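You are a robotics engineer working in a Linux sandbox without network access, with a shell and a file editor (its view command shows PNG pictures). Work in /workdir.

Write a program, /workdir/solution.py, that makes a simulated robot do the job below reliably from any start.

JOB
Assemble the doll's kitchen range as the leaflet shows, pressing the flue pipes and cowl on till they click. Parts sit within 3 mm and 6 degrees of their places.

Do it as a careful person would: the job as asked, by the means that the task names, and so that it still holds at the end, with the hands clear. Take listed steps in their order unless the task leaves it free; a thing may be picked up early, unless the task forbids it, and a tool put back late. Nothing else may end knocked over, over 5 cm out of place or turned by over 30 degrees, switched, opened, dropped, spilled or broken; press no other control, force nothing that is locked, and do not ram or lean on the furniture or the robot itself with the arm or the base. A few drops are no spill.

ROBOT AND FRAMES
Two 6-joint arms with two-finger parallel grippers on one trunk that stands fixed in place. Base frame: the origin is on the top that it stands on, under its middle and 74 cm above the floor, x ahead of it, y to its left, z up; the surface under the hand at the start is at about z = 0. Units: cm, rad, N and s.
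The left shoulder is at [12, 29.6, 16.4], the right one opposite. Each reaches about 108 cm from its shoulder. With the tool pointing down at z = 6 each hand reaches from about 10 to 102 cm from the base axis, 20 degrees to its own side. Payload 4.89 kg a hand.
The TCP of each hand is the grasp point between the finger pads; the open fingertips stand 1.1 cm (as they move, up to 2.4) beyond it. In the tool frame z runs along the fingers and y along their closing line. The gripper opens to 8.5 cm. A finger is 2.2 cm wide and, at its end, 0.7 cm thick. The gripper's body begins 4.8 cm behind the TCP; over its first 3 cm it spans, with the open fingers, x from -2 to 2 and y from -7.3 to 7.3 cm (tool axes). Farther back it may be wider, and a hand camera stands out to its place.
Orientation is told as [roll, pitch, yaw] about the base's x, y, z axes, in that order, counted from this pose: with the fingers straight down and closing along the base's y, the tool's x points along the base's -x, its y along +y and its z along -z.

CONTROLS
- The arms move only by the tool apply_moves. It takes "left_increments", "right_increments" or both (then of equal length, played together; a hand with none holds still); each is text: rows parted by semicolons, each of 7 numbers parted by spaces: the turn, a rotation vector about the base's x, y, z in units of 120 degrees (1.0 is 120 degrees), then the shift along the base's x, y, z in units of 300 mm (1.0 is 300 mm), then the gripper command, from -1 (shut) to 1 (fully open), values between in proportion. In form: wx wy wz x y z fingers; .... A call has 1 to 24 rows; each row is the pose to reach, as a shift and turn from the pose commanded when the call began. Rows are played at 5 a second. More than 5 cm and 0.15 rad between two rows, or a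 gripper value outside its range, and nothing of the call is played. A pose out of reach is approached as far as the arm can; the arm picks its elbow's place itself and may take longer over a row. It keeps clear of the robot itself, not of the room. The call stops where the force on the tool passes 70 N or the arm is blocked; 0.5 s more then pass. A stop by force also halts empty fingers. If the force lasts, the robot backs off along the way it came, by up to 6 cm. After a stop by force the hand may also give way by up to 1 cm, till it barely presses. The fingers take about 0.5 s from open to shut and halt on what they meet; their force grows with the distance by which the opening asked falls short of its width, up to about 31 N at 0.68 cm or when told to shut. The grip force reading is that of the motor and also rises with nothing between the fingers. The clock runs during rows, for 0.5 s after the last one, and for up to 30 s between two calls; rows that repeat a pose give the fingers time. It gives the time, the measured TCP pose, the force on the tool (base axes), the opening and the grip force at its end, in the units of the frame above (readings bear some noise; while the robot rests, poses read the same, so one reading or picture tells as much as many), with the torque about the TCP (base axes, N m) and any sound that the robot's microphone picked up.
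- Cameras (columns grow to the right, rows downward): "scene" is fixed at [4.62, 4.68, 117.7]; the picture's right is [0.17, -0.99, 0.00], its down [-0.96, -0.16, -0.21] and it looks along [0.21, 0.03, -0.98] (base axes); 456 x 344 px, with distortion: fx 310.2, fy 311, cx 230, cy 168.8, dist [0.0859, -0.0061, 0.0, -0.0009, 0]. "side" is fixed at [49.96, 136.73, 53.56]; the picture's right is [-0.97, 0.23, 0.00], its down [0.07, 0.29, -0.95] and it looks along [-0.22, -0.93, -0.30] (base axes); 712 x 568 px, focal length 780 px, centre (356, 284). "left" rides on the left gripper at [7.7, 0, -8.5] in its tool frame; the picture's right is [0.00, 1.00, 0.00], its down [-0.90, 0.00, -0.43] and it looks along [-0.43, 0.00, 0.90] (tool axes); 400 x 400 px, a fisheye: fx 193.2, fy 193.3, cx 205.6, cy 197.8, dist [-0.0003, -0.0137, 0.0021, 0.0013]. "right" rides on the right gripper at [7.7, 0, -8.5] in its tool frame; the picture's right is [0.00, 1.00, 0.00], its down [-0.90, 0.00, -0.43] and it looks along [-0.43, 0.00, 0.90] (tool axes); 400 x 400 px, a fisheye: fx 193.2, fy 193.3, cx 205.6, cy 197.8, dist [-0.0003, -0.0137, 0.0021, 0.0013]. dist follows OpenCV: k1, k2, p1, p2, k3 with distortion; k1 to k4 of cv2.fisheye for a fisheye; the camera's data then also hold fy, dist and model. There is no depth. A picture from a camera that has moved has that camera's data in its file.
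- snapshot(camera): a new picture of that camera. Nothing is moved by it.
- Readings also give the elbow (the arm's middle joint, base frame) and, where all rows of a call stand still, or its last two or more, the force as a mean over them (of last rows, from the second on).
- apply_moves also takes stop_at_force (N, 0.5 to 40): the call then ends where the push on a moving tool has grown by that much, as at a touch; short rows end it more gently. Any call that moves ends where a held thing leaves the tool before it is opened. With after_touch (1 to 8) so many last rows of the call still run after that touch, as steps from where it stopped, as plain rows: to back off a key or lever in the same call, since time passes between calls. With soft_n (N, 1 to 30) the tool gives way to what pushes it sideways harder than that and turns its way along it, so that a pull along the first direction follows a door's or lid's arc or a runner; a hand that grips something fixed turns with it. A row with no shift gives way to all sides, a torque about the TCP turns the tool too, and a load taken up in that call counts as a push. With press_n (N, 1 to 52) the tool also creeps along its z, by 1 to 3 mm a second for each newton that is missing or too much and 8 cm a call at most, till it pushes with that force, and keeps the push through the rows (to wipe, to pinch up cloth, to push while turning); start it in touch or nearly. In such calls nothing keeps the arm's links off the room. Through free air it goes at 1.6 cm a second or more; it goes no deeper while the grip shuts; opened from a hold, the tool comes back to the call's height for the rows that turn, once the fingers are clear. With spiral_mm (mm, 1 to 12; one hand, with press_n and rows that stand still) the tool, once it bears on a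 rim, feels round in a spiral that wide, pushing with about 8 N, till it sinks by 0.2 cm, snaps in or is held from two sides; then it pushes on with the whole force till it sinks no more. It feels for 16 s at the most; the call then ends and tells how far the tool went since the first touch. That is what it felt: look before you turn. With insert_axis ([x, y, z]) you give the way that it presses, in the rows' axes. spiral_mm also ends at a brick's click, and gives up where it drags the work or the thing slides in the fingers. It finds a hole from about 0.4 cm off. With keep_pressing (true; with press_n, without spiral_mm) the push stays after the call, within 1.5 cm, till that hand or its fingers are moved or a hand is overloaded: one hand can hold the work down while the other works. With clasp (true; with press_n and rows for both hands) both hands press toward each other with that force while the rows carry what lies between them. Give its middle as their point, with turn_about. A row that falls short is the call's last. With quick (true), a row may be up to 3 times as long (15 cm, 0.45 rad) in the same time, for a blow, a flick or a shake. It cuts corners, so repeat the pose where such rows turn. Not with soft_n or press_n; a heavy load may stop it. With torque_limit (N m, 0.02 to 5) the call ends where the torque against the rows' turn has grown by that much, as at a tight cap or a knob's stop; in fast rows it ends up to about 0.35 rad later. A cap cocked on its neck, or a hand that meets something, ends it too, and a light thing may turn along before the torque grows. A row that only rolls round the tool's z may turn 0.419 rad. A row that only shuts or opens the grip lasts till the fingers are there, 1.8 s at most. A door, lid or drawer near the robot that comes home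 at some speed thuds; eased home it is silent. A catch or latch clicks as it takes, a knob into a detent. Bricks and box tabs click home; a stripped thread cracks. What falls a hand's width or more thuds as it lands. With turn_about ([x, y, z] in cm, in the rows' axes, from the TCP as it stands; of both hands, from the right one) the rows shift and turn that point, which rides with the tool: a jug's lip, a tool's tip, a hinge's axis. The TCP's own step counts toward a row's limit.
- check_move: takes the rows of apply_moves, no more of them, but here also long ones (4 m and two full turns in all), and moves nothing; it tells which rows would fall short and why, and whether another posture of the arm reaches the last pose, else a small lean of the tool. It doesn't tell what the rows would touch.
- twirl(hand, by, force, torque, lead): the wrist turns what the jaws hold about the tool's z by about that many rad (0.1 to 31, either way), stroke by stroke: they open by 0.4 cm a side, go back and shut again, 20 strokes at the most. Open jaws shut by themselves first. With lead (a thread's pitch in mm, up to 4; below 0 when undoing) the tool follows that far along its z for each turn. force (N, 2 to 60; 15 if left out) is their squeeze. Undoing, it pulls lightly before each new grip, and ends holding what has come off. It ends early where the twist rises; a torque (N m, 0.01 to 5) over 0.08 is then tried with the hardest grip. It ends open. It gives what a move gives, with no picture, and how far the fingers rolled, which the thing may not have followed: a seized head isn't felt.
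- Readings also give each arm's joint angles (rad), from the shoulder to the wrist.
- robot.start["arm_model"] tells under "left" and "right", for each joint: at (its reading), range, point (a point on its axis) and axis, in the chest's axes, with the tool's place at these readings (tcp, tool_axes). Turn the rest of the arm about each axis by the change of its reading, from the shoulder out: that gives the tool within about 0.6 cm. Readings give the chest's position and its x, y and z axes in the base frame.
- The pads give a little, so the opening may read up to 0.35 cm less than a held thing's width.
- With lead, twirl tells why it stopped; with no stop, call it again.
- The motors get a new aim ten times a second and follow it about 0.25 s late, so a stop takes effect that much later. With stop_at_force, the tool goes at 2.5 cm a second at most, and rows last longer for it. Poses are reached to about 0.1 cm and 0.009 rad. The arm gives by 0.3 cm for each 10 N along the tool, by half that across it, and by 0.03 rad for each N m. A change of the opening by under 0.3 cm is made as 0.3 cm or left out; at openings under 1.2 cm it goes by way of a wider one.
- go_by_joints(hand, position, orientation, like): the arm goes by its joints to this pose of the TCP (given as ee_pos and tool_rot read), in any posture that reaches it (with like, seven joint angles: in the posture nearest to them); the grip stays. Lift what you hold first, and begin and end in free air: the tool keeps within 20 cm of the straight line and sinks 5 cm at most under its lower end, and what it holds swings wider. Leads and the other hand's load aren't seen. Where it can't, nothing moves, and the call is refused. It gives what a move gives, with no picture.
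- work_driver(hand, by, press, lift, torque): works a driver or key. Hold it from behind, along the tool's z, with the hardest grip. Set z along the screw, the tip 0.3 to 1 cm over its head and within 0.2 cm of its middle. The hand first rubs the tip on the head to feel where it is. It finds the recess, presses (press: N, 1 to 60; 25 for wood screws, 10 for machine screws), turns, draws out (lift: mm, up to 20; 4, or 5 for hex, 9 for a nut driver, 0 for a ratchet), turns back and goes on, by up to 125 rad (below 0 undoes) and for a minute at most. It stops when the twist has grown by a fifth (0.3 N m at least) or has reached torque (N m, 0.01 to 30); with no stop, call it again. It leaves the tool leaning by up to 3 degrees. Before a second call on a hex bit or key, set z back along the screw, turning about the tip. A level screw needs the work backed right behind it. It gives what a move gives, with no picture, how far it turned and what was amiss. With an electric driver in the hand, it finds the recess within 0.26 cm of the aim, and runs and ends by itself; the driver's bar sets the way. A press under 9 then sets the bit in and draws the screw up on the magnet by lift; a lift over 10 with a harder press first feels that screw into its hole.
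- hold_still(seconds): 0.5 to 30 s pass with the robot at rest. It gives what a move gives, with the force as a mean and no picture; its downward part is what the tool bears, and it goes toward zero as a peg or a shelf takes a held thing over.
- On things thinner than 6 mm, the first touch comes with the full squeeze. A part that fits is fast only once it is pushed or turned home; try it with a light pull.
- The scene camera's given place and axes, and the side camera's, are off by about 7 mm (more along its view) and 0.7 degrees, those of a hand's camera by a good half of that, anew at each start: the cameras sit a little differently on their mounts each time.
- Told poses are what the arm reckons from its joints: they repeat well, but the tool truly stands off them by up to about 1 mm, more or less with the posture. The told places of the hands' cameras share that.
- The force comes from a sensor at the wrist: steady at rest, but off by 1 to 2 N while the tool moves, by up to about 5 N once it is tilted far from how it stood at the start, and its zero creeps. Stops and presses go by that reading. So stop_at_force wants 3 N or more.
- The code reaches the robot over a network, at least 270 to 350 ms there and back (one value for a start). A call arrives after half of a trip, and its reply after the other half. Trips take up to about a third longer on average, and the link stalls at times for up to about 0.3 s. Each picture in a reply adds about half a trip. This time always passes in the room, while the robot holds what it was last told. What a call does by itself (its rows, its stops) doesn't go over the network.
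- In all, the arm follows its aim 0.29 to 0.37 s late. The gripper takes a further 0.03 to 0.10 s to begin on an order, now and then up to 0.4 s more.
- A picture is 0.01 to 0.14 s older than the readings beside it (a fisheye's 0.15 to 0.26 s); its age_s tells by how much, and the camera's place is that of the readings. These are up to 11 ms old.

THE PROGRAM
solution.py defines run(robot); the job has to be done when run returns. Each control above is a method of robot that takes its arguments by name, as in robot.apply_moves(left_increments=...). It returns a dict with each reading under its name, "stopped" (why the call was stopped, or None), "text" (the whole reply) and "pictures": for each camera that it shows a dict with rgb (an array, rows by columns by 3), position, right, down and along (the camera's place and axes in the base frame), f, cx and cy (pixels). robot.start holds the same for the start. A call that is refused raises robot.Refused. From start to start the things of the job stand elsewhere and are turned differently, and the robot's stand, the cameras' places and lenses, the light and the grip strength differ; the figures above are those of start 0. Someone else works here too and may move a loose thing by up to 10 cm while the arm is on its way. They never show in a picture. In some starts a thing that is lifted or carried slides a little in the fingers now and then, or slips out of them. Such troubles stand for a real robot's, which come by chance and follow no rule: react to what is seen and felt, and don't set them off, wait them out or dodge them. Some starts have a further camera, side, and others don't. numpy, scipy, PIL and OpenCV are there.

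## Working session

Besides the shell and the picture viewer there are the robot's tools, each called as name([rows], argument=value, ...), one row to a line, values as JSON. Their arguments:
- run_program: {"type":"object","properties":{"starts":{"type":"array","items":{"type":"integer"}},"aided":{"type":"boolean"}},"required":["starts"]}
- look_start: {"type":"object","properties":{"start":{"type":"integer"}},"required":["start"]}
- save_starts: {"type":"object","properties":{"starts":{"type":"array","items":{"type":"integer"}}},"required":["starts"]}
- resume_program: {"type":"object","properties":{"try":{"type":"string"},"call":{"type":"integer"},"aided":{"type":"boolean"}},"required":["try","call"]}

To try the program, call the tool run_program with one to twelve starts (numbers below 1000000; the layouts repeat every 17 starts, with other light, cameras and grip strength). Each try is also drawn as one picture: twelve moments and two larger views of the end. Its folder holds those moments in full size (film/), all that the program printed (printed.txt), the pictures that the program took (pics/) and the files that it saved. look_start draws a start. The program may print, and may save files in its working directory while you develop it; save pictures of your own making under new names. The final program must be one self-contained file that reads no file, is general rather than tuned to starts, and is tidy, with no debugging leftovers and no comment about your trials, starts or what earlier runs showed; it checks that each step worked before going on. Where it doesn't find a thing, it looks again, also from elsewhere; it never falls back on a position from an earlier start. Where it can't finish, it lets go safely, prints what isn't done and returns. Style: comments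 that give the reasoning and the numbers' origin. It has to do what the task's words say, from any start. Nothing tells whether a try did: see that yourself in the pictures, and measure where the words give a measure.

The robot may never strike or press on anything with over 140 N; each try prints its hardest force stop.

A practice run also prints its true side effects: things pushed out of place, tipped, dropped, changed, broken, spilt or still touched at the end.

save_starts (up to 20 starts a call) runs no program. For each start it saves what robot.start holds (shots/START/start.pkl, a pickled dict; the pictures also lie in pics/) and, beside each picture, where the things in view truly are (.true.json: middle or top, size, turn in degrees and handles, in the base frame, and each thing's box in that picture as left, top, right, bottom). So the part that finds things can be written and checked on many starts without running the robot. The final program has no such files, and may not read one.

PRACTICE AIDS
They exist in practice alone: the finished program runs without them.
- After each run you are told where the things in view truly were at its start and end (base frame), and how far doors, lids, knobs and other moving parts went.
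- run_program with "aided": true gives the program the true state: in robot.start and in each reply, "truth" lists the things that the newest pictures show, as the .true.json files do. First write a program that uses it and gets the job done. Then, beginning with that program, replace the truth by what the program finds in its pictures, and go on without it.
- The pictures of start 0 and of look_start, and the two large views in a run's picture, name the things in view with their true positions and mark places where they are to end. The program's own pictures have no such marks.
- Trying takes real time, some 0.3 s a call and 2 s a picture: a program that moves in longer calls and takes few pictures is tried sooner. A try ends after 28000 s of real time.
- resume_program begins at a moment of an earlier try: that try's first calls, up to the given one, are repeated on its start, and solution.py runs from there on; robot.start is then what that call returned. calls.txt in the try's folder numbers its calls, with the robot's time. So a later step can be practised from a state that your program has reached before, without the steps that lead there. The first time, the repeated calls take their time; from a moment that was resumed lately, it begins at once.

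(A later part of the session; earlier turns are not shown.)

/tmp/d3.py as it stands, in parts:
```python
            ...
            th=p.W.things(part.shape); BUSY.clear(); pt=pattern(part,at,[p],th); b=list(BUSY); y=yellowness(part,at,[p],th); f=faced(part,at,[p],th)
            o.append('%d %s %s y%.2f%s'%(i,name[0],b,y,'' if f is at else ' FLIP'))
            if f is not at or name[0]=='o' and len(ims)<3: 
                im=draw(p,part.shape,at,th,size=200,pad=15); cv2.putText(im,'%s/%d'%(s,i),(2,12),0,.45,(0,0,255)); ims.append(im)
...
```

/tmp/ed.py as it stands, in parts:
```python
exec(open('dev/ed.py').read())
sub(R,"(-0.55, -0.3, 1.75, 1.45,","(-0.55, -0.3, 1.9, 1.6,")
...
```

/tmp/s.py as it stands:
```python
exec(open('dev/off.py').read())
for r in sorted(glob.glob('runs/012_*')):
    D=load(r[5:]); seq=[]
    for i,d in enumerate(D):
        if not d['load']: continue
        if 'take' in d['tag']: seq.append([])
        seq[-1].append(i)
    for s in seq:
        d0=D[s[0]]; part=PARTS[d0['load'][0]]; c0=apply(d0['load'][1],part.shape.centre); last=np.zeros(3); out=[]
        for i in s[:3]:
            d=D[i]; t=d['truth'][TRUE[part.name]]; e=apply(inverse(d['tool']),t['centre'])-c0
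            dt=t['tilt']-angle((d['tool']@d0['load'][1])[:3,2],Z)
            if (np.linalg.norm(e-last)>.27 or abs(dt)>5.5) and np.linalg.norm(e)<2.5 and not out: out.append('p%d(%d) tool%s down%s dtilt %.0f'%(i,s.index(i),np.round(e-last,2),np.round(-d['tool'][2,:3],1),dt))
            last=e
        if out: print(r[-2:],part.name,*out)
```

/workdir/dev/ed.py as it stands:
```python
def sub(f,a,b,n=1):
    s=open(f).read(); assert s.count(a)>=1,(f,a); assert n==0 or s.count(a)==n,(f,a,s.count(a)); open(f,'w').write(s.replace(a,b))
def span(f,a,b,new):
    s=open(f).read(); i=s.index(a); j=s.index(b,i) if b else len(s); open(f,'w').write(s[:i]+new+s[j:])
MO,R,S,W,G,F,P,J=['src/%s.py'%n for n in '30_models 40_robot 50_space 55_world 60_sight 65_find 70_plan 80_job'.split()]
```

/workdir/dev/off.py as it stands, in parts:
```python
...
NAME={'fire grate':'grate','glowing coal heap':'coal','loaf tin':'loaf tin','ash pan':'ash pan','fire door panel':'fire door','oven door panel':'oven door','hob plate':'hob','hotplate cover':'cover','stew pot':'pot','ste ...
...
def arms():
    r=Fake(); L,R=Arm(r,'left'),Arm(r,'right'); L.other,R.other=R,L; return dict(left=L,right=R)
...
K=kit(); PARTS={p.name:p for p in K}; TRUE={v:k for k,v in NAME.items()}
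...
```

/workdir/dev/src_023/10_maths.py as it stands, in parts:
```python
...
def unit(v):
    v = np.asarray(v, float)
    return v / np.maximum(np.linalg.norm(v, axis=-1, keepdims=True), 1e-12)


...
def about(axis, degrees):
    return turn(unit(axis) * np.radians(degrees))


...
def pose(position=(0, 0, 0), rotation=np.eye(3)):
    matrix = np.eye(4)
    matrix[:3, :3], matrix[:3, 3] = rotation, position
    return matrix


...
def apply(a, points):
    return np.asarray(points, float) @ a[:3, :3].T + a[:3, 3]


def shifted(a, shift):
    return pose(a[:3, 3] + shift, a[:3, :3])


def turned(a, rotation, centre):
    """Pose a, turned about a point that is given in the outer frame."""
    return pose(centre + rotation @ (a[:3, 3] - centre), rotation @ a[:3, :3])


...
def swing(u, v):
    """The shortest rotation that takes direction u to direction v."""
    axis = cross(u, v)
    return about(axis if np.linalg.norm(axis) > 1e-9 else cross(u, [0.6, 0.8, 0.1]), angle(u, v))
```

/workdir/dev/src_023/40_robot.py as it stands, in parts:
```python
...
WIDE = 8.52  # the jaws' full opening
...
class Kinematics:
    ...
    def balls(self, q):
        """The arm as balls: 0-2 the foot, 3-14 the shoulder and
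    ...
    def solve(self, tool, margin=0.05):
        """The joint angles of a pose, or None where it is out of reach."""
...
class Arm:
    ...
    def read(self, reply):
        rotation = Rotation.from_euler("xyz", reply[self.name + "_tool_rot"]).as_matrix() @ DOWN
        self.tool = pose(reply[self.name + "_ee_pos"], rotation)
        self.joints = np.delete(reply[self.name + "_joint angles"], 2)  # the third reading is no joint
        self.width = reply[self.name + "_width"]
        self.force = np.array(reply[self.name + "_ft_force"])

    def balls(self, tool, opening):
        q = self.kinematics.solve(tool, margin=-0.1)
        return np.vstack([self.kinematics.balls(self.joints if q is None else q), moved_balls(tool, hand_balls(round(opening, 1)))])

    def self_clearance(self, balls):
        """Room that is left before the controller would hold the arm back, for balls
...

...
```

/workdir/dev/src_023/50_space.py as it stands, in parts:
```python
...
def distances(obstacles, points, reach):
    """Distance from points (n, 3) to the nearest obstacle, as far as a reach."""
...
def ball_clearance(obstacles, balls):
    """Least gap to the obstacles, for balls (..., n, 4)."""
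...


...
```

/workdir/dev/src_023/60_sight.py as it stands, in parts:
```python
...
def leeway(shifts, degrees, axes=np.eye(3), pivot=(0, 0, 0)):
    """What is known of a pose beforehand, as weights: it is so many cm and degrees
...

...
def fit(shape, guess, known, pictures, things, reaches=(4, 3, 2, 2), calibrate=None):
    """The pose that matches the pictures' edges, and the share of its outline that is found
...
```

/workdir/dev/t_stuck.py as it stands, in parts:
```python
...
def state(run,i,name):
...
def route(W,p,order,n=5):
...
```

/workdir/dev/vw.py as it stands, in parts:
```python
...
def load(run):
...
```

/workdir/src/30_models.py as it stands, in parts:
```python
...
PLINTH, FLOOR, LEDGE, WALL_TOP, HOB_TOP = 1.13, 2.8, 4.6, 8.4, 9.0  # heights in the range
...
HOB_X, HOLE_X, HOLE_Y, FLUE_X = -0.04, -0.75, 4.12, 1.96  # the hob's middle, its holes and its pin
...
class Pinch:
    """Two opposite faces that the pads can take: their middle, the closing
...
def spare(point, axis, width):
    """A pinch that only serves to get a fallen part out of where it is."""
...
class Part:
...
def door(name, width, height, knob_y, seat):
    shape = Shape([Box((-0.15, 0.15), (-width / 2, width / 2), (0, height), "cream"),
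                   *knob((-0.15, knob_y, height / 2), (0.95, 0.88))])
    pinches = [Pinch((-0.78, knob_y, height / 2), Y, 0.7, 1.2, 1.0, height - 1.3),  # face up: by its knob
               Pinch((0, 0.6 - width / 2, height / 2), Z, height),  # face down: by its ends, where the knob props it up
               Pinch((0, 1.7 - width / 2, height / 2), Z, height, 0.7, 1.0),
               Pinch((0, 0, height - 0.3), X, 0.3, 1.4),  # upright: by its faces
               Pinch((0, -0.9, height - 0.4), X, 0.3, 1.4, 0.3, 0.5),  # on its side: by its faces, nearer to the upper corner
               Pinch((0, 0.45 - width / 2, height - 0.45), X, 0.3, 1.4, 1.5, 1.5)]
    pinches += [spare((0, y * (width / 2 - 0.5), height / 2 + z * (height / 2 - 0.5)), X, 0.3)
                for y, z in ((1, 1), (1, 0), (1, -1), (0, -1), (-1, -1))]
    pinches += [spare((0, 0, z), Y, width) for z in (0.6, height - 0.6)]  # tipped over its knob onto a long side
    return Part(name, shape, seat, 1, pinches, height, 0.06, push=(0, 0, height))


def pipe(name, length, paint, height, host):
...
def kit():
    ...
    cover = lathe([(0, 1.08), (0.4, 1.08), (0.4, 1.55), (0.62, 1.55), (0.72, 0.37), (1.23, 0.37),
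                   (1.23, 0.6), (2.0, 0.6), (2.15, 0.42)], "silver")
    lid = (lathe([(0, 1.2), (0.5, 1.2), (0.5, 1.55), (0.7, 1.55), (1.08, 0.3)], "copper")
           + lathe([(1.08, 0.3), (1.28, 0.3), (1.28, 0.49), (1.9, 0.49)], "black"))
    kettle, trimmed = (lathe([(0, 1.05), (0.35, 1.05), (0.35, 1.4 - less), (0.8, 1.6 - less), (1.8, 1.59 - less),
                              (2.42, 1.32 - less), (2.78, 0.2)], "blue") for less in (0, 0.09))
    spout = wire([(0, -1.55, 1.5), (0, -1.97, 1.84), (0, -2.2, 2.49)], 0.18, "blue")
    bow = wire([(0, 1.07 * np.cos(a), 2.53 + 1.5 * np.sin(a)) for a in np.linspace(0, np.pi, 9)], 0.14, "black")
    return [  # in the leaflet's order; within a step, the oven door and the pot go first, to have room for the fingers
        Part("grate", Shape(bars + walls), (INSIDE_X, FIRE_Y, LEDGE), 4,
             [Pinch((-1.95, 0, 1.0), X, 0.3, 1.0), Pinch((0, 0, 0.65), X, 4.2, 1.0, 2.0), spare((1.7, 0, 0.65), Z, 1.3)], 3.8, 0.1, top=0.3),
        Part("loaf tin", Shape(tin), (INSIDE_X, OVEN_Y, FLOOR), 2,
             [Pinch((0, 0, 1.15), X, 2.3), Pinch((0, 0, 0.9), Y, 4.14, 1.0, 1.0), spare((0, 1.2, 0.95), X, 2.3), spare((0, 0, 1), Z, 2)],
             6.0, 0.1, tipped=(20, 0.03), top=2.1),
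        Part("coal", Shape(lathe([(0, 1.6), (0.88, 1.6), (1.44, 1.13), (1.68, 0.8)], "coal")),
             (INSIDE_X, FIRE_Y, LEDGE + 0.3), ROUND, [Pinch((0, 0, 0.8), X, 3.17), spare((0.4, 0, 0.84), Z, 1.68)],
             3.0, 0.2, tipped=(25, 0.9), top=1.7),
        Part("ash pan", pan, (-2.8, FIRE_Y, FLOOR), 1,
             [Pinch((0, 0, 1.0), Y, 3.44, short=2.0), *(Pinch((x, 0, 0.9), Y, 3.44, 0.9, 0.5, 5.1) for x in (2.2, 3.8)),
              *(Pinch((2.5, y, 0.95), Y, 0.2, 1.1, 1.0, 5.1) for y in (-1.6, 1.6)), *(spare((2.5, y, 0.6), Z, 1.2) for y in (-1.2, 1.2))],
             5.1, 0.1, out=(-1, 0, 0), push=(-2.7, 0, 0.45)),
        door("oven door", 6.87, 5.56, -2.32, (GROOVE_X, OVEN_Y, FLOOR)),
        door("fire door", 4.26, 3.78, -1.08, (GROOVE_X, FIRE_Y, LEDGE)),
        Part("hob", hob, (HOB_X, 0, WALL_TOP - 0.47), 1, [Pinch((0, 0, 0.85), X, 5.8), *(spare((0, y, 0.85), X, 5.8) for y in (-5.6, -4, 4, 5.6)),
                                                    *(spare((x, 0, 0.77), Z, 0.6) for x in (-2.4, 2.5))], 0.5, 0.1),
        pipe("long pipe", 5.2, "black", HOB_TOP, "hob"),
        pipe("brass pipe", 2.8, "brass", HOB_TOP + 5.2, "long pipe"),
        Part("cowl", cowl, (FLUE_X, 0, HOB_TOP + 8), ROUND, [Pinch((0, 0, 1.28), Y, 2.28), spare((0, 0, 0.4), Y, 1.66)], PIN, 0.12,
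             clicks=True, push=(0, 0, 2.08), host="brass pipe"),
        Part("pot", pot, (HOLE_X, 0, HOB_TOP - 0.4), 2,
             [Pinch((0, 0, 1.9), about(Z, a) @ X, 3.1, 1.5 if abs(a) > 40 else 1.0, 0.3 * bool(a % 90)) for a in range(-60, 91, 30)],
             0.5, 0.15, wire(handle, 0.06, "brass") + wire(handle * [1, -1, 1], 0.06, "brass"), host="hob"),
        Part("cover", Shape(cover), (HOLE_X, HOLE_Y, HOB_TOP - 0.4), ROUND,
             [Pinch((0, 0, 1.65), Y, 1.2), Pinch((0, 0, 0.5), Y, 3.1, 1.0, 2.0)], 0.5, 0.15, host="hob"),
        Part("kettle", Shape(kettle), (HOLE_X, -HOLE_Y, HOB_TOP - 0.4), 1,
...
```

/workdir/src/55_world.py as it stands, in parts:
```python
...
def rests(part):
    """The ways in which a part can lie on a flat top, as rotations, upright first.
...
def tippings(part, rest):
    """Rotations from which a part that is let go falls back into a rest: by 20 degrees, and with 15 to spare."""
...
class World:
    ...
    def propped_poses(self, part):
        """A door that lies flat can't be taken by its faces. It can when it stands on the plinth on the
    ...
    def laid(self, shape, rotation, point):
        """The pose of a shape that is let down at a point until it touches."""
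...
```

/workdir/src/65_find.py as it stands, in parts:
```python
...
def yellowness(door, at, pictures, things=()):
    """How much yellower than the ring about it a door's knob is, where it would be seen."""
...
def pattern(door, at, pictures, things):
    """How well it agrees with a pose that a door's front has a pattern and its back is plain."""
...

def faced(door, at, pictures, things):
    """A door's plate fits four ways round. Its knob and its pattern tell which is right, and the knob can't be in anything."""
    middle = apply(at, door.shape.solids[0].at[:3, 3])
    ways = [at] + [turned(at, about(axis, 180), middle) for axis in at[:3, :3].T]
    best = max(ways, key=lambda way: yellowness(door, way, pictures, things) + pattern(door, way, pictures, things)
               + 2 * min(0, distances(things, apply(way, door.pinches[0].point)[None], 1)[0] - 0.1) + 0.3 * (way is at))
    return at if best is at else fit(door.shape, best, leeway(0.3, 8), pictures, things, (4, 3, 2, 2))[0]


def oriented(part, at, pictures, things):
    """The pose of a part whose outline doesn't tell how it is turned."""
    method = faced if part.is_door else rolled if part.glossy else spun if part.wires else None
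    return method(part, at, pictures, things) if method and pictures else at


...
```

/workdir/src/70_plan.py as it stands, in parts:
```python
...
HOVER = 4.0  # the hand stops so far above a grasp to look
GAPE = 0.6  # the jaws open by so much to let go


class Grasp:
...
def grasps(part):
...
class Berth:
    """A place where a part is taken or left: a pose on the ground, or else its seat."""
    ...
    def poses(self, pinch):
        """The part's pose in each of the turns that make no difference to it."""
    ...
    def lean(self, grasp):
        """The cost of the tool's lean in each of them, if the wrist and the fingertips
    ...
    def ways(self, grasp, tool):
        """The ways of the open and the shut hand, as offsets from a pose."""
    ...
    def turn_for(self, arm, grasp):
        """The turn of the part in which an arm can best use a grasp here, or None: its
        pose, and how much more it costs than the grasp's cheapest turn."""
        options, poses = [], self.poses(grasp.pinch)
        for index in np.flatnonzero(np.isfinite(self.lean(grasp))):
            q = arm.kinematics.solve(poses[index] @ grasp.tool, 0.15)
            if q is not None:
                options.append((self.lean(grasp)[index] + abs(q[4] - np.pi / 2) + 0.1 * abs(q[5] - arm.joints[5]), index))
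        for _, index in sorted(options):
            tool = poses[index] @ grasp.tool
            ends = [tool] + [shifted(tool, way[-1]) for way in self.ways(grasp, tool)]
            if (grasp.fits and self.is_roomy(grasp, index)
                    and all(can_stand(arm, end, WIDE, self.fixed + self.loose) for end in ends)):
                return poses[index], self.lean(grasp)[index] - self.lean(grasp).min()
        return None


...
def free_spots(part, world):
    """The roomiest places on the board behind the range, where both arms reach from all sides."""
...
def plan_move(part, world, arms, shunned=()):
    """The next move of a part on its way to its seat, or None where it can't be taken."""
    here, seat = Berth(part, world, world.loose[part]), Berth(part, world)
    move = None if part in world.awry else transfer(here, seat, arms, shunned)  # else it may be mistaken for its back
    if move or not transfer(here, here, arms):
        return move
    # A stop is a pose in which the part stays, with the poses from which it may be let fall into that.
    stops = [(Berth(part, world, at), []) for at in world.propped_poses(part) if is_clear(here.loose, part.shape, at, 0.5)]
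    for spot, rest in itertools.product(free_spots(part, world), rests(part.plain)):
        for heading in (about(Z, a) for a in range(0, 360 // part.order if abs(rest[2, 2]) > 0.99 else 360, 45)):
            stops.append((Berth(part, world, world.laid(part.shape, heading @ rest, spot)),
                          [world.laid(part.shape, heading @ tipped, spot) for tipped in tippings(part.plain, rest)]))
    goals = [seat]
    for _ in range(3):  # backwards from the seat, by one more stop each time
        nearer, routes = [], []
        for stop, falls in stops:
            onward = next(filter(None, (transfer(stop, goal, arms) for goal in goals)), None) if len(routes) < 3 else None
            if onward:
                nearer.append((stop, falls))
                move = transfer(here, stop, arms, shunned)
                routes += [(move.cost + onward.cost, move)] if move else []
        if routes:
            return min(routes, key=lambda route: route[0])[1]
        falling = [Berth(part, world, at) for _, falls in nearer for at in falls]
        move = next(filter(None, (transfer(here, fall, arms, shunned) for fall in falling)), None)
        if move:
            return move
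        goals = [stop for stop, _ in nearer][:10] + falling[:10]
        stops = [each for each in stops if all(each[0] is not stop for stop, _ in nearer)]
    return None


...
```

```bash
cd /workdir && cat > /tmp/d5.py <<'E'
__name__='x'
exec(open('dev/t_stuck.py').read())
W,p,order=state('023_start212',348,'oven door')
seat=Berth(p,W); b=Berth(p,W,W.propped_poses(p)[0]); a=order[1]; print(a.kinematics.limits.T)
for g in grasps(p):
    k=[x is g.pinch for x in p.pinches].index(True)
    if k not in (3,4) or g.cost>p.pinches[k].cost+.01 or not np.isfinite(seat.lean(g).min()+b.lean(g).min()): continue
    for B in (seat,b):
        t=B.poses(g.pinch)[0]@g.tool; ends=[t]+[shifted(t,w[-1]) for w in B.ways(g,t)]
        print(k,t[:3,2].round(2),a.kinematics.solve(t,-1),[(round(a.self_clearance(a.balls(e,WIDE)),1),round(ball_clearance(B.fixed+B.loose,a.balls(e,WIDE)[6:39]),1)) for e in ends])
E
./py /tmp/d5.py | sed 's/np.float64//g'; cat > /tmp/d6.py <<'E'
__name__='x'
exec(open('dev/t_stuck.py').read())
for y in (7,2,-3,-13):
  for name in sys.argv[1:]:
    p=PARTS[name]; i=K.index(p)
    for rest in rests(p.plain):
        A=arms(); W=World(); W.board=W.range=pose([25.2,y,.9]); W.fitted={q:pose(q.seat) for q in K[:i]}
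        for a in A.values(): a.aim=a.parked; a.joints=np.array(a.PARKED[a.name])
        W.loose={p:W.laid(p.shape,about(Z,37)@rest,np.array([38.,y-9,2]))}
        print(y,name,(-rest[2]).round(2),route(W,p,list(A.values())),flush=True)
E
./py /tmp/d6.py "oven door" > /tmp/r1.txt & ./py /tmp/d6.py "fire door"; wait; cat /tmp/r1.txt
```

```text
[[-2.967 -1.658  0.3   -1.152  0.35  -3.054]
 [ 2.967  1.955  2.862  4.765  2.792  3.054]]
3 [ 0.    0.26 -0.97] [ 0.331 -0.524  2.635  2.199  1.324  1.913] [((5.1), (2.1)), ((7.7), (2.1)), ((8.2), (2.1))]
3 [-0.97 -0.04 -0.26] [ 0.175  0.6    1.833  1.124  1.438 -2.955] [((11.1), (-2.8)), ((10.8), (-2.3)), ((10.6), (-2.2))]
3 [ 0.    0.26 -0.97] [ 0.331 -0.524  2.635  2.199  1.324 -1.228] [((5.1), (2.1)), ((7.7), (2.1)), ((8.2), (2.1))]
3 [-0.97 -0.04 -0.26] [0.175 0.6   1.833 1.124 1.438 0.187] [((11.1), (-2.8)), ((10.8), (-2.3)), ((10.6), (-2.2))]
3 [ 0.    0.5  -0.87] [ 0.017 -0.734  2.746  2.023  1.047  1.592] [((1.4), (2.1)), ((2.3), (2.1)), ((3.0), (2.1))]
3 [-0.87 -0.07 -0.49] [ 0.202  0.432  1.938  1.32   1.468 -2.914] [((11.4), (2.1)), ((11.2), (2.1)), ((11.0), (2.1))]
3 [ 0.    0.5  -0.87] [ 0.017 -0.734  2.746  2.023  1.047 -1.55 ] [((1.4), (2.1)), ((2.3), (2.1)), ((3.0), (2.1))]
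3 [-0.87 -0.07 -0.49] [0.202 0.432 1.938 1.32  1.468 0.228] [((11.4), (2.1)), ((11.2), (2.1)), ((11.0), (2.1))]
3 [ 0.    0.71 -0.71] [-0.336 -0.921  2.797  1.558  0.84   1.113] [((-3.6), (2.1)), ((-3.0), (2.1)), ((-1.5), (2.1))]
3 [-0.71 -0.1  -0.7 ] [ 0.236  0.264  2.059  1.529  1.505 -2.871] [((11.6), (2.1)), ((11.4), (2.1)), ((11.3), (2.1))]
3 [ 0.    0.71 -0.71] [-0.336 -0.921  2.797  1.558  0.84  -2.029] [((-3.6), (2.1)), ((-3.0), (2.1)), ((-1.5), (2.1))]
3 [-0.71 -0.1  -0.7 ] [0.236 0.264 2.059 1.529 1.505 0.271] [((11.6), (2.1)), ((11.4), (2.1)), ((11.3), (2.1))]
4 [ 0.    0.26 -0.97] [ 0.292 -0.57   2.637  2.144  1.32   1.873] [((5.1), (2.1)), ((6.7), (2.1)), ((7.2), (2.1))]
4 [-0.97 -0.04 -0.26] [ 0.178  0.583  1.831  1.105  1.436 -2.954] [((11.1), (-2.2)), ((10.8), (-1.7)), ((10.6), (-1.6))]
4 [ 0.    0.26 -0.97] [ 0.292 -0.57   2.637  2.144  1.32  -1.268] [((5.1), (2.1)), ((6.7), (2.1)), ((7.2), (2.1))]
4 [-0.97 -0.04 -0.26] [0.178 0.583 1.831 1.105 1.436 0.188] [((11.1), (-2.2)), ((10.8), (-1.7)), ((10.6), (-1.6))]
4 [ 0.    0.5  -0.87] [-0.037 -0.79   2.737  1.926  1.048  1.529] [((0.6), (2.1)), ((1.2), (2.1)), ((1.8), (2.1))]
4 [-0.87 -0.07 -0.49] [ 0.205  0.416  1.933  1.298  1.465 -2.912] [((11.4), (2.1)), ((11.1), (2.1)), ((10.9), (2.1))]
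4 [ 0.    0.5  -0.87] [-0.037 -0.79   2.737  1.926  1.048 -1.612] [((0.6), (2.1)), ((1.2), (2.1)), ((1.8), (2.1))]
4 [-0.87 -0.07 -0.49] [0.205 0.416 1.933 1.298 1.465 0.229] [((11.4), (2.1)), ((11.1), (2.1)), ((10.9), (2.1))]
4 [ 0.    0.71 -0.71] [-0.402 -0.962  2.777  1.442  0.862  1.03 ] [((-4.7), (2.1)), ((-3.7), (2.1)), ((-2.5), (2.1))]
4 [-0.71 -0.1  -0.7 ] [ 0.24   0.248  2.051  1.505  1.503 -2.869] [((11.6), (2.1)), ((11.4), (2.1)), ((11.2), (2.1))]
4 [ 0.    0.71 -0.71] [-0.402 -0.962  2.777  1.442  0.862 -2.111] [((-4.7), (2.1)), ((-3.7), (2.1)), ((-2.5), (2.1))]
4 [-0.71 -0.1  -0.7 ] [0.24  0.248 2.051 1.505 1.503 0.273] [((11.6), (2.1)), ((11.4), (2.1)), ((11.2), (2.1))]
7 fire door [ 1. -0. -0.] L0/44/45 c2.3 0s
7 fire door [-0.95  0.31  0.  ] L1/27/30 c0.6 >> L3/46/45 c0.6 4s
2 fire door [ 1. -0. -0.] L0/0/0 c2.0 >> L0/59/30 c2.3 3s
2 fire door [-0.95  0.31  0.  ] L1/27/30 c0.6 >> L3/46/45 c0.6 6s
-3 fire door [ 1. -0. -0.] L0/0/0 c2.0 >> L0/59/30 c2.3 2s
-3 fire door [-0.95  0.31  0.  ] L1/27/30 c0.6 >> L3/46/45 c0.6 5s
-13 fire door [ 1. -0. -0.] R0/44/45 c2.3 0s
-13 fire door [-0.95  0.31  0.  ] R1/42/15 c0.6 >> R4/61/29 c0.9 7s
7 oven door [ 1. -0. -0.] L0/0/0 c2.0 >> L0/59/30 c2.3 1s
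7 oven door [-0.98  0.17 -0.  ] L1/35/36 c0.6 >> L3/45/45 c0.0 3s
2 oven door [ 1. -0. -0.] L0/0/0 c2.0 >> L0/59/30 c2.3 5s
2 oven door [-0.98  0.17 -0.  ] L1/35/36 c0.6 >> L3/45/45 c0.0 6s
-3 oven door [ 1. -0. -0.] R0/44/45 c2.3 0s
-3 oven door [-0.98  0.17 -0.  ] L1/35/36 c0.6 >> L3/60/29 c0.0 5s
-13 oven door [ 1. -0. -0.] !!NONE here=True 5s
-13 oven door [-0.98  0.17 -0.  ] !!NONE here=True 5s
```

```bash
cd /workdir && cat > /tmp/e3.py <<'E'
exec(open('dev/ed.py').read())
sub(P,"q = arm.kinematics.solve(poses[index] @ grasp.tool, 0.15)","q = arm.kinematics.solve(poses[index] @ grasp.tool, SLACK)")
sub(P,"GAPE = 0.6  # the jaws open by so much to let go\n","GAPE = 0.6  # the jaws open by so much to let go\nSLACK = np.array([0.15, 0.15, 0.1, 0.15, 0.15, 0.15])  # radians of each joint that are kept for corrections\n")
span(MO,'        Part("hob", hob,','        pipe("long pipe"','''        Part("hob", hob, (HOB_X, 0, WALL_TOP - 0.47), 1,
             [Pinch((0, 0, 0.85), X, 5.8), *(spare((0, y, z), X, 5.8) for y in (-4.5, 4.5) for z in (0.85, 0.33)),
              *(spare((x, 0, 0.77), Z, 0.6) for x in (-2.4, 2.5))], 0.5, 0.1),
''')
sub(P,"""    for spot, rest in itertools.product(free_spots(part, world), rests(part.plain)):
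""","""    steady = [rest for rest in rests(part.plain) if not 0.5 < rest[2, 2] < 0.9]  # a bevel is too narrow to put a part on
    for spot, rest in itertools.product(free_spots(part, world), steady):
""")
E
./py /tmp/e3.py; cat > /tmp/d7.py <<'E'
__name__='x'
exec(open('dev/t_stuck.py').read())
for y,name,down in ((2,'fire door',(-.945,0,.325)),(-13,'fire door',(-.945,0,-.325)),(2,'oven door',(-.955,0,.29)),(2,'oven door',(-.955,0,-.29)),(-13,'oven door',(-.98,.17,0)),(-13,'oven door',(1,0,0))):
        p=PARTS[name]; i=K.index(p); rest=swing(unit(down),-Z)
        A=arms(); W=World(); W.board=W.range=pose([25.2,y,.9]); W.fitted={q:pose(q.seat) for q in K[:i]}
        for a in A.values(): a.aim=a.parked; a.joints=np.array(a.PARKED[a.name])
        W.loose={p:W.laid(p.shape,about(Z,37)@rest,np.array([38.,y-9,2]))}
        print(y,name,down,route(W,p,list(A.values())),flush=True)
E
(./py /tmp/d7.py; ./py dev/t_stuck.py 23/203:162:kettle 23/207:28:hob) > /tmp/r1.txt 2>&1 &  ./py dev/t_rests.py hob kettle pot > /tmp/r2.txt 2>&1; wait; cat /tmp/r1.txt /tmp/r2.txt
```

```text
2 fire door (-0.945, 0, 0.325) L11/41/50 c5.0 >> (falls 70) L0/59/30 c2.3 8s
-13 fire door (-0.945, 0, -0.325) L12/26/65 c5.0 >> (falls 70) L0/59/30 c2.3 39s
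2 oven door (-0.955, 0, 0.29) L11/43/50 c5.0 >> (falls 70) L0/59/30 c2.3 10s
2 oven door (-0.955, 0, -0.29) R12/43/50 c5.0 >> (falls 70) L0/59/30 c2.3 19s
-13 oven door (-0.98, 0.17, 0) R1/50/21 c0.6 >> R3/60/29 c0.0 5s
-13 oven door (1, 0, 0) !!NONE here=True 11s
23/203:162:kettle 162 [39.711  9.78   2.209] down [ 0.851 -0.525  0.031] rest True R7/16/53 c5.6 >> (falls 25) L0/0/0 c0.0 21s
23/207:28:hob 28 [33.94  14.086  1.528] down [-0.199  0.001  0.98 ] rest True L2/60/49 c6.3 >> (falls 70) L0/0/0 c1.0 3s
hob down [-0. -0. -1.] L0/0/0 c1.0 0s
hob down [-0.19 -0.    0.98] L2/46/65 c6.3 >> (falls 70) L0/0/0 c1.0 3s
hob down [ 1. -0. -0.] L5/59/35 c5.0 >> (falls 70) L0/0/0 c1.0 4s
pot down [-0. -0. -1.] L5/14/14 c0.0 0s
pot down [ 0.8 -0.  -0.6] L5/23/29 c0.0 0s
pot down [ 1. -0.  0.] L5/45/45 c0.0 0s
pot down [0. 0. 1.] R5/30/39 c1.3 >> (falls 19) L5/45/45 c0.0 11s
kettle down [-0. -0. -1.] L0/0/0 c0.0 0s
kettle down [ 0.3  -0.    0.95] !!NONE 19s
kettle down [ 1.   -0.    0.01] !!NONE 19s
kettle down [ 0.71 -0.   -0.71] L3/44/0 c2.5 0s
```

```bash
cd /workdir && cat > /tmp/e4.py <<'E'
exec(open('dev/ed.py').read())
sub(P,"""    steady = [rest for rest in rests(part.plain) if not 0.5 < rest[2, 2] < 0.9]  # a bevel is too narrow to put a part on
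    for spot, rest in itertools.product(free_spots(part, world), steady):
""","""    bevels = [rest for rest in rests(part.plain) if 0.5 < rest[2, 2] < 0.9]  # too narrow to stay on for sure
    for spot, rest in itertools.product(free_spots(part, world), [rest for rest in rests(part.plain) if not 0.5 < rest[2, 2] < 0.9]):
        tilted = [*tippings(part.plain, rest), *bevels * int(rest[2, 2] > 0.99)]
""")
sub(P,"for tipped in tippings(part.plain, rest)]))","for tipped in tilted]))")
sub(P,"        falling = [Berth(part, world, at) for _, falls in nearer for at in falls]\n",
"        falling = [Berth(part, world, at) for at in sorted((at for _, falls in nearer for at in falls), key=lambda at: -round(at[2, 2], 1))]\n")
sub(MO,"""    pinches += [spare((0, y * (width""","""    pinches += [replace(pinches[0], axis=about(X, a) @ Y, cost=3) for a in (-30, 30)]
    pinches += [spare((0, y * (width""")
E
./py /tmp/e4.py; grep -n "kettle" runs/023_start203/log.txt | grep -E "hunt" | cut -c1-120 | awk 'NR%6==1'; sed -i 's/for y,name,down in (.*):$/for y,name,down in ((-13,"oven door",(1,0,0)),(2,"fire door",(-.945,0,.325)),(2,"kettle",(.9,0,.4)),(2,"kettle",(.5,.75,.4)),(2,"kettle",(-.8,-.5,.3)),(-13,"kettle",(-.85,-.52,0)),(2,"kettle",(0,1,0))):/' /tmp/d7.py; ./py /tmp/d7.py > /tmp/r1.txt 2>&1 &  ./py dev/t_rests.py kettle pot > /tmp/r2.txt 2>&1; wait; cat /tmp/r1.txt /tmp/r2.txt
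```

```text
267:1859 p149 c961 hunt kettle 0.15 0 0.83 0.84 (33.47 4.30 2.89) (-0.13 -0.24 0.96)
282:2087 p158 c1029 hunt kettle 0.57 0.61 0.68 0.72 (40.87 7.70 1.55) (0.42 -0.36 -0.83)
297:2263 p167 c1095 hunt kettle 0.59 0.62 0.67 0.70 (39.88 10.66 2.66) (-0.31 0.57 0.76)
312:2478 p176 c1158 hunt kettle 0.55 0.57 0.65 0.67 (39.79 8.24 1.64) (-0.30 -0.07 -0.95)
327:2669 p185 c1224 hunt kettle 0.60 0.66 0.69 0.72 (40.01 7.82 1.52) (0.04 -0.23 -0.97)
-13 oven door (1, 0, 0) R6/59/41 c4.3 0s
2 fire door (-0.945, 0, 0.325) L13/41/50 c5.0 >> (falls 70) R6/59/41 c4.3 16s
2 kettle (0.9, 0, 0.4) L8/38/30 c6.3 >> L3/44/0 c2.5 9s
2 kettle (0.5, 0.75, 0.4) L1/54/59 c1.3 >> L0/0/0 c0.0 1s
2 kettle (-0.8, -0.5, 0.3) L4/47/59 c6.0 >> L0/0/0 c0.0 2s
-13 kettle (-0.85, -0.52, 0) L4/45/45 c6.0 >> R0/0/0 c0.0 2s
2 kettle (0, 1, 0) L0/0/70 c1.3 >> (falls 19) L0/0/0 c0.0 25s
pot down [-0. -0. -1.] L5/14/14 c0.0 0s
pot down [ 0.8 -0.  -0.6] L5/23/29 c0.0 0s
pot down [ 1. -0.  0.] L5/45/45 c0.0 0s
pot down [0. 0. 1.] R5/30/39 c1.3 >> (falls 19) L5/45/45 c0.0 12s
kettle down [-0. -0. -1.] L0/0/0 c0.0 0s
kettle down [ 0.3  -0.    0.95] !!NONE 19s
kettle down [ 1.   -0.    0.01] L8/15/30 c6.3 >> L3/44/0 c2.5 12s
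kettle down [ 0.71 -0.   -0.71] L3/44/0 c2.5 0s
```

```bash
cd /workdir && sed -i "s/            o.append('%d %s %s y%.2f%s'%(i,name\[0\],b,y,'' if f is at else ' FLIP'))/            o.append('%d%s %.1f %.1f%s'%(i,name[0],pt,y,'' if f is at else ' FLIP'))/; s/if f is not at or name\[0\]=='o' and len(ims)<3:/if f is not at:/" /tmp/d3.py && (./py /tmp/d3.py $(ls runs | grep -E '^02[12]_start' | sed 's/^0//; s/_start/\//') > /tmp/r1.txt 2>&1 & ./py dev/t_plan.py > /tmp/r2.txt 2>&1; wait); cut -c1-330 /tmp/r1.txt; cut -c1-520 /tmp/r2.txt
```

```text
021_start100 52o 0.5 0.0 | 55o 0.7 1.5 | 56o 0.0 1.4 | 57f 0.7 0.0 | 60f 0.7 0.0 | 63f 0.7 1.3 | 64f 0.0 1.2 | 95o 0.0 0.0 | 96o 0.0 0.0 | 98f 0.0 0.8 | 104o 0.0 0.0 | 118o 0.0 0.0
021_start85 54o 0.5 0.0 | 57o 0.7 1.3 | 58o 0.0 1.3 | 59f 0.7 0.0 | 62f 0.7 0.0 | 69f 0.7 1.1 | 70f 0.0 1.1 | 117o 0.0 0.0
021_start86 48o -0.5 0.1 FLIP | 49o 0.0 1.6 | 50o 0.0 1.5 | 53o 0.7 1.1 | 54o 0.0 1.5 | 55f 0.7 0.0 | 58f 0.7 0.0 | 65f 0.7 1.1 | 66f 0.0 1.2 | 109o 0.0 0.0 | 125o 0.0 0.0 | 127o 0.0 0.0
021_start87 53o 0.5 0.0 | 56o 0.7 1.2 | 57o 0.0 1.3 | 59f 0.7 0.0 | 62f 0.7 0.0 | 69f 0.7 1.0 | 70f 0.0 1.2 | 132o 0.0 0.0 | 152o 0.0 0.0
021_start88 72o 0.5 0.0 | 79o 0.7 1.3 | 80o 0.0 1.5 | 81f 0.7 0.0 | 84f 0.7 0.0 | 99f 0.7 1.0 | 100f 0.0 1.2 | 141o 0.0 0.0 | 142o 0.0 0.0 | 144f 0.0 0.5 | 150o 0.0 0.0 | 172o 0.0 0.0 FLIP
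021_start89 57o 0.5 0.0 | 60o 0.7 1.5 | 61o 0.0 1.4 | 62f 0.7 0.0 | 65f 0.7 0.0 | 68f 0.7 1.2 | 69f 0.0 1.4 | 104o 0.0 0.0
021_start90 48o 0.5 0.0 | 51o 0.7 1.2 | 52o 0.0 1.5 | 53f 0.7 0.0 | 56f 0.7 0.0 | 59f 0.7 1.5 | 60f 0.0 1.4 | 92o 0.0 0.0 | 106o 0.0 0.0
021_start91 
021_start92 51o -0.5 0.0 FLIP | 52o 0.0 1.5 | 53o 0.0 1.5 | 56o 0.7 1.4 | 57o 0.0 1.5 | 58f 0.7 0.0 | 61f 0.7 0.0 | 64f 0.7 1.5 | 65f 0.0 0.9 | 104o 0.0 0.0 | 105o 0.0 0.0 | 107f 0.0 1.0 | 113o 0.0 0.0
021_start93 81o -0.5 0.0 FLIP | 82o 0.0 1.5 | 83o 0.0 1.3 | 87o 0.7 1.4 | 88o 0.0 1.5 | 89f 0.7 0.0 | 92f 0.7 0.0 | 93f 0.7 0.0 | 99f 0.7 0.0 | 102f 0.7 0.0 | 105f 0.7 1.3 | 106f 0.0 1.3 | 141o 0.0 0.0
021_start96 50o 0.5 0.0 | 53o 0.7 1.1 | 54o 0.0 1.4 | 55f 0.7 0.0 | 58f 0.7 0.0 | 61f 0.7 1.3 | 62f 0.0 1.2 | 95o 0.0 0.0
021_start99 54o 0.5 0.0 | 57o 0.7 1.6 | 58o 0.0 1.4 | 59f 0.7 0.0 | 62f 0.7 0.0 | 69f 0.7 1.1 | 70f 0.0 1.5 | 120o 0.0 0.0 | 135o 0.0 0.0 | 137o 0.0 0.0 | 138o 0.0 0.0 | 145o 0.0 0.0 | 147o 0.0 0.0 | 148o 0.0 0.0 | 155o 0.0 0.0
022_start101 50o 0.5 0.0 | 53o 0.7 1.5 | 54o 0.0 1.4 | 55f 0.7 0.0 | 56f 0.7 0.0 | 57f 0.7 0.0 | 58f 0.7 0.0 | 59f 0.7 0.0 | 60f 0.7 0.0 | 62f 0.7 0.0 | 63f 0.7 0.0 | 66f 0.7 0.0 | 69f 0.7 1.9 | 70f 0.0 1.0 | 126o 0.0 0.0 | 127o 0.0 0.0 | 129f 0.0 0.0 | 135o 0.0 0.0
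022_start102 52o 0.5 0.0 | 55o 0.7 1.3 | 56o 0.0 1.4 | 57f 0.7 0.0 | 60f 0.7 0.0 | 63f 0.7 1.2 | 64f 0.0 1.2 | 104o 0.0 0.0
022_start104 51o 0.5 0.0 | 54o 0.7 1.0 | 55o 0.0 1.3 | 56f 0.7 0.0 | 59f 0.7 0.0 | 62f 0.7 1.2 | 63f 0.0 0.9 | 107o 0.0 0.0
022_start105 54o 0.5 0.0 | 58o 0.7 1.2 | 59o 0.0 1.3 | 60f 0.7 0.0 | 63f 0.7 0.0 | 66f 0.7 1.1 | 67f 0.0 0.8 | 117o 0.0 0.0 | 132o 0.0 0.0 | 134o 0.0 0.0
022_start108 66o 0.5 0.0 | 68o 0.7 0.2 | 69o 0.0 -0.0 | 70o 0.7 0.0 | 71o 0.0 -0.0 | 72o -0.3 0.0 FLIP | 75o 0.7 0.1 | 76o 0.0 -0.2 | 77o 0.7 0.1 | 78o 0.0 -0.0 | 79f 0.7 0.0 | 82f 0.7 0.0 | 85f 0.7 2.0 | 86f 0.0 1.1 | 125o 0.0 0.0
022_start109 57o 0.5 0.0 | 60o 0.7 1.5 | 61o 0.0 1.5 | 62f 0.7 0.0 | 65f 0.7 0.0 | 68f 0.7 1.5 | 69f 0.0 1.1 | 114o 0.0 0.0
022_start110 
022_start111 
022_start112 48o 0.5 0.0 | 51o 0.7 1.2 | 52o 0.0 1.3 | 53f 0.7 0.0 | 56f 0.7 0.0 | 59f 0.7 1.2 | 60f 0.0 1.8 | 98o 0.0 0.0 | 99o 0.0 0.0 | 101f 0.0 0.0 | 107o 0.0 0.0
022_start114 
022_start115 59o -0.5 -0.0 FLIP | 60o 0.0 1.4 | 61o 0.0 1.3 | 64o 0.7 1.2 | 65o 0.0 1.5 | 66f 0.7 0.0 | 69f 0.7 0.0 | 74f 0.7 1.1 | 75f 0.0 0.6 | 107o 0.0 0.0 | 108o 0.0 0.0 | 110f 0.0 0.5 | 116o 0.0 0.0 | 117o 0.0 0.0 | 119f 0.0 0.5 | 125o 0.0 0.0
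022_start116 58o 0.5 0.0 | 61o 0.7 1.4 | 62o 0.0 1.3 | 63f 0.7 0.0 | 66f 0.7 0.0 | 69f 0.7 1.5 | 70f 0.0 1.3 | 99o 0.0 0.0 | 100o 0.0 0.0 | 102f 0.0 0.7 | 108o 0.0 0.0
L2 grate:L0/0/0 c0.3 | loaf t:L0/15/24 c1.3 | coal:R0/15/14 c1.0 >> R0/0/24 c1.0 (9s) | ash pa:R0/1/0 c0.6 | oven d:R3/0/0 c0.0 | fire d:SHOVE[3.3 5.6] 25 R1/27/30 c0.6 >> R3/46/45 c0.6 (7s) | hob:R0/1/0 c1.0 | long p:R1/0/0 c0.4 >> R1/45/45 c1.4 (6s) | brass :R0/0/0 c0.4 >> R0/45/45 c1.4 | cowl:R0/0/0 c0.0 | pot:R4/44/45 c0.3 (10s) | cover:R0/0/0 c0.6 | kettle:R0/0/0 c0.0 | lid:R0/0/0 c0.6
L6 grate:R0/14/14 c1.0 >> R0/0/0 c0.3 | loaf t:R2/15/14 c6.3 >> R0/0/19 c0.3 (20s) | coal:R0/0/25 c1.0 | ash pa:R4/1/0 c1.3 >> R0/0/0 c0.6 | oven d:R3/2/0 c0.0 | fire d:R1/27/30 c0.6 >> R3/46/45 c0.6 (6s) | hob:R0/0/0 c1.0 | long p:R1/0/0 c0.4 >> R1/45/45 c1.4 (7s) | brass :R0/44/45 c1.4 | cowl:R0/0/0 c0.0 | pot:R5/15/14 c0.0 | cover:R0/14/14 c0.3 | kettle:R0/0/0 c0.0 | lid:R0/20/14 c1.0
L7 grate:R0/9/15 c1.0 >> R0/0/0 c0.3 | loaf t:L1/29/40 c1.3 >> L0/20/19 c0.3 | coal:L0/0/25 c1.0 | ash pa:L0/1/0 c0.6 | oven d:L3/0/0 c0.0 | fire d:L1/26/30 c0.6 >> L3/46/45 c0.6 (6s) | hob:L0/0/0 c1.0 | long p:L1/44/45 c1.4 | brass :L0/44/45 c1.4 | cowl:L0/0/0 c0.0 | pot:L5/15/14 c0.0 | cover:L0/30/30 c0.6 | kettle:L0/1/0 c0.0 | lid:R0/15/14 c1.3 (5s)
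L9 grate:R0/10/14 c1.0 >> R0/0/0 c0.3 | loaf t:R0/29/29 c1.0 >> R0/0/19 c0.3 (7s) | coal:L0/20/24 c1.0 | ash pa:L0/0/0 c0.6 | oven d:L3/1/0 c0.0 | fire d:L1/27/30 c0.6 >> L3/46/45 c0.6 (6s) | hob:L0/0/0 c1.0 | long p:R0/45/45 c1.7 | brass :R0/45/45 c1.4 | cowl:R0/0/0 c0.0 | pot:R5/15/14 c0.0 | cover:R0/0/0 c0.3 | kettle:R0/0/0 c0.0 | lid:R0/29/30 c1.3 (6s)
L1 grate:L0/0/0 c0.3 | loaf t:L0/0/19 c0.3 | coal:R0/5/25 c1.0 | ash pa:R0/0/0 c0.6 | oven d:R3/0/0 c0.0 | fire d:R1/27/30 c0.6 >> R3/46/45 c0.6 (7s) | hob:R0/0/0 c1.0 | long p:R1/44/45 c1.4 | brass :R0/0/0 c0.4 >> R0/45/45 c1.4 | cowl:R0/0/0 c0.0 | pot:R4/15/14 c0.6 | cover:R0/0/0 c0.0 | kettle:R0/0/0 c0.0 | lid:R0/24/29 c1.3 (6s)
L3 grate:R0/1/0 c0.3 | loaf t:R0/0/20 c0.3 | coal:L0/44/45 c1.3 >> L0/0/25 c1.0 (8s) | ash pa:L0/1/0 c0.6 | oven d:L3/1/0 c0.0 | fire d:R1/27/30 c0.6 >> R3/46/44 c0.6 (6s) | hob:R0/1/0 c1.0 | long p:R1/44/45 c1.4 | brass :R0/44/45 c1.4 | cowl:R0/0/0 c0.0 | pot:R1/30/60 c1.6 >> R5/14/14 c0.0 (108s) | cover:R0/17/14 c0.3 | kettle:R0/0/0 c0.0 | lid:R0/0/0 c0.6
L5 grate:L0/1/0 c0.3 | loaf t:R0/0/20 c0.3 | coal:R0/0/25 c1.0 | ash pa:R0/0/0 c0.6 | oven d:R3/0/0 c0.0 | fire d:R2/27/30 c1.6 >> R3/46/45 c0.6 (7s) | hob:R0/0/0 c1.0 | long p:R2/30/59 c1.5 >> R1/0/0 c0.1 | brass :R0/45/45 c1.4 | cowl:R0/0/0 c0.0 | pot:R0/15/14 c0.3 | cover:R0/0/0 c0.0 | kettle:R0/0/0 c0.0 | lid:R0/0/0 c0.6
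L8 grate:R0/12/0 c0.3 | loaf t:R0/0/19 c0.3 | coal:R0/4/25 c1.0 | ash pa:R1/0/0 c0.5 >> R0/0/0 c0.6 | oven d:R3/2/0 c0.0 | fire d:R1/42/15 c0.6 >> R4/61/29 c0.9 (7s) | hob:R0/0/0 c1.0 | long p:R1/0/0 c0.4 >> R1/45/45 c1.4 | brass :R0/0/0 c0.4 >> R0/45/45 c1.4 | cowl:R0/0/0 c0.0 | pot:R0/14/14 c0.3 | cover:R0/0/0 c0.0 | kettle:R0/0/0 c0.3 | lid:R0/14/14 c1.0
L10 grate:L0/0/0 c0.3 | loaf t:R0/15/24 c1.3 | coal:R0/0/24 c1.0 | ash pa:R0/0/0 c0.6 | oven d:R3/1/0 c0.0 | fire d:L1/27/30 c0.6 >> L3/46/44 c0.6 (6s) | hob:L0/1/0 c1.0 | long p:R1/45/44 c1.4 | brass :R0/0/0 c0.4 >> R0/45/44 c1.4 | cowl:R0/0/0 c0.0 | pot:R4/13/14 c0.3 | cover:R0/1/0 c0.0 | kettle:R0/1/0 c0.0 | lid:R0/0/0 c0.6
L12 grate:R0/13/15 c1.0 >> R0/0/0 c0.3 | loaf t:R0/1/19 c0.3 | coal:R0/0/24 c1.0 | ash pa:R0/0/0 c0.6 | oven d:R3/1/0 c0.0 | fire d:R2/2/2 c2.3 >> R1/27/30 c0.6 >> R3/46/44 c0.6 (40s) | hob:R0/0/0 c1.0 | long p:R3/30/29 c1.8 >> R1/45/44 c1.4 (14s) | brass :R1/0/0 c0.5 >> R0/45/44 c1.4 | cowl:R0/0/0 c0.0 | pot:R5/14/14 c0.0 | cover:R0/0/0 c0.0 | kettle:R0/0/0 c0.0 | lid:R0/14/14 c1.0
L13 grate:R0/1/0 c0.3 | loaf t:R0/0/19 c0.3 | coal:R0/15/14 c0.6 >> R0/0/24 c1.0 | ash pa:R0/1/0 c0.6 >> R0/0/0 c0.6 | oven d:R3/2/0 c0.0 | fire d:L1/12/45 c0.6 >> L3/46/44 c0.6 (7s) | hob:L0/0/0 c1.0 | long p:L1/45/44 c1.4 | brass :L0/59/30 c1.4 | cowl:L0/0/0 c0.0 | pot:R5/12/14 c0.0 | cover:R0/0/0 c0.0 | kettle:R0/0/0 c0.0 | lid:R0/14/14 c1.0
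L14 grate:R0/1/0 c0.3 | loaf t:R0/0/19 c0.6 | coal:R0/15/15 c0.6 >> R0/0/25 c1.0 | ash pa:R0/1/0 c0.6 | oven d:R3/1/0 c0.0 | fire d:R1/27/30 c0.6 >> R3/46/44 c0.6 (5s) | hob:R0/0/0 c1.0 | long p:R1/44/45 c1.4 | brass :R0/44/45 c1.4 | cowl:R0/0/0 c0.0 | pot:R5/7/14 c0.0 | cover:R0/0/0 c0.6 | kettle:R0/0/0 c0.0 | lid:R0/12/45 c1.3 (6s)
L0 grate:L0/1/0 c0.3 | loaf t:R1/14/15 c1.6 >> R0/0/19 c0.3 (8s) | coal:R0/0/25 c1.0 | ash pa:R2/0/0 c1.1 >> R0/0/0 c0.6 | oven d:R3/0/0 c0.0 | fire d:R1/27/30 c0.6 >> R3/46/45 c0.6 (5s) | hob:R0/0/0 c1.0 | long p:R1/44/45 c1.4 | brass :R0/45/45 c1.4 | cowl:R0/0/0 c0.0 | pot:R0/15/14 c0.3 | cover:R0/15/14 c0.3 | kettle:R0/0/0 c0.0 | lid:R0/0/0 c0.6
L4 grate:L0/0/0 c0.3 | loaf t:SHOVE[1.7 6.3] 45 L0/45/45 c0.6 >> L0/0/19 c0.3 (19s) | coal:R0/0/24 c1.0 | ash pa:R0/0/0 c0.6 | oven d:R3/3/0 c0.0 | fire d:R1/27/30 c0.6 >> R3/46/45 c0.6 (5s) | hob:R0/0/0 c1.0 | long p:R1/45/44 c1.4 | brass :R0/45/45 c1.4 | cowl:R0/0/0 c0.0 | pot:R5/14/14 c0.0 | cover:R0/18/45 c0.6 (9s) | kettle:R0/0/0 c0.0 | lid:R0/29/29 c1.3 (5s)
L11 grate:L0/1/0 c0.3 | loaf t:R0/14/19 c0.3 | coal:R0/21/30 c1.3 >> R0/0/25 c1.0 (11s) | ash pa:R0/0/0 c0.6 | oven d:R3/0/0 c0.0 | fire d:L1/27/30 c0.6 >> L3/46/45 c0.6 (6s) | hob:L0/0/0 c1.0 | long p:L1/59/30 c1.4 | brass :L0/0/0 c0.4 >> L0/45/44 c1.4 | cowl:L0/0/0 c0.0 | pot:R4/15/14 c0.3 | cover:R0/29/59 c0.6 >> R0/0/0 c0.0 (18s) | kettle:R0/0/0 c0.0 | lid:R0/0/0 c0.6
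L15 grate:R0/14/0 c0.3 | loaf t:R0/0/19 c0.3 | coal:R0/0/24 c1.0 | ash pa:R0/4/0 c0.6 | oven d:R3/1/0 c0.0 | fire d:R1/27/30 c0.6 >> R3/46/45 c0.6 (6s) | hob:R0/2/0 c1.0 | long p:R1/45/45 c1.4 | brass :R0/44/45 c1.4 | cowl:R0/0/0 c0.0 | pot:R0/14/14 c0.3 | cover:R0/15/14 c0.3 | kettle:R0/0/0 c0.0 | lid:R0/44/45 c1.3 (9s)
```

View /tmp/a.png

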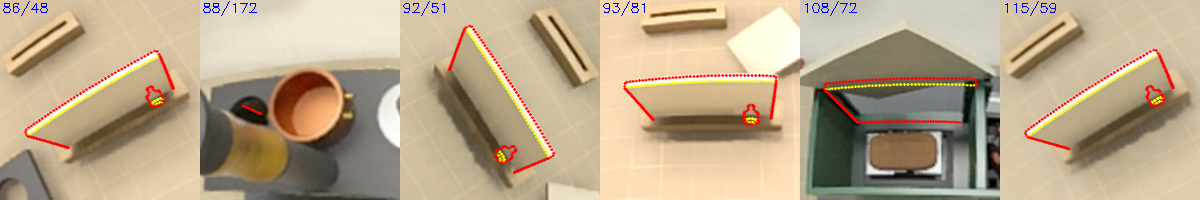

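```bash
cd /workdir && cat > /tmp/e5.py <<'E'
exec(open('dev/ed.py').read())
span(F,"def faced(","def oriented(",'''def faced(door, at, pictures, things):
    """A door's plate fits four ways round. Its knob and its pattern tell which is right, and the
    knob can't be in anything. Where they don't tell, it stays as it is, or else it is upright."""
    def likelihood(way):
        sunk = min(0, distances(things, apply(way, door.pinches[0].point)[None], 1)[0] - 0.1)
        return yellowness(door, way, pictures, things) + pattern(door, way, pictures, things) + 2 * sunk + 0.3 * (way is at) + 0.05 * way[2, 2]

    middle = apply(at, door.shape.solids[0].at[:3, 3])
    best = max(at, *(turned(at, about(axis, 180), middle) for axis in at[:3, :3].T), key=likelihood)
    return at if best is at else fit(door.shape, best, leeway(0.3, 8), pictures, things, (4, 3, 2, 2))[0]


''')
E
./py /tmp/e5.py; cat > /tmp/d8.py <<'E'
exec(open('dev/off.py').read())
D=load('023_start212'); last=None
for i,d in enumerate(D):
    t=d['truth'].get('cloth tray')
    if t and t!=last: print(i,d['tag'][:30],t); last=t
import json
for s in range(17):
    o={}
    for f in glob.glob('shots/%d/pics/*.true.json'%s):
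        j=json.load(open(f))
        for t in (j if isinstance(j,list) else j.get('things',[])):
            if t['name'] not in NAME and 'range' not in t['name'] and 'board' not in t['name'] and 'leaflet' not in t['name']: o[t['name']]=(t.get('centre') or t.get('top'),t.get('size'))
    print(s,o)
E
./py /tmp/d8.py | cut -c1-420
```

```text
0 {}
1 {}
2 {}
3 {}
4 {}
5 {}
6 {}
7 {}
8 {}
9 {}
10 {}
11 {}
12 {}
13 {}
14 {}
15 {}
16 {}
```

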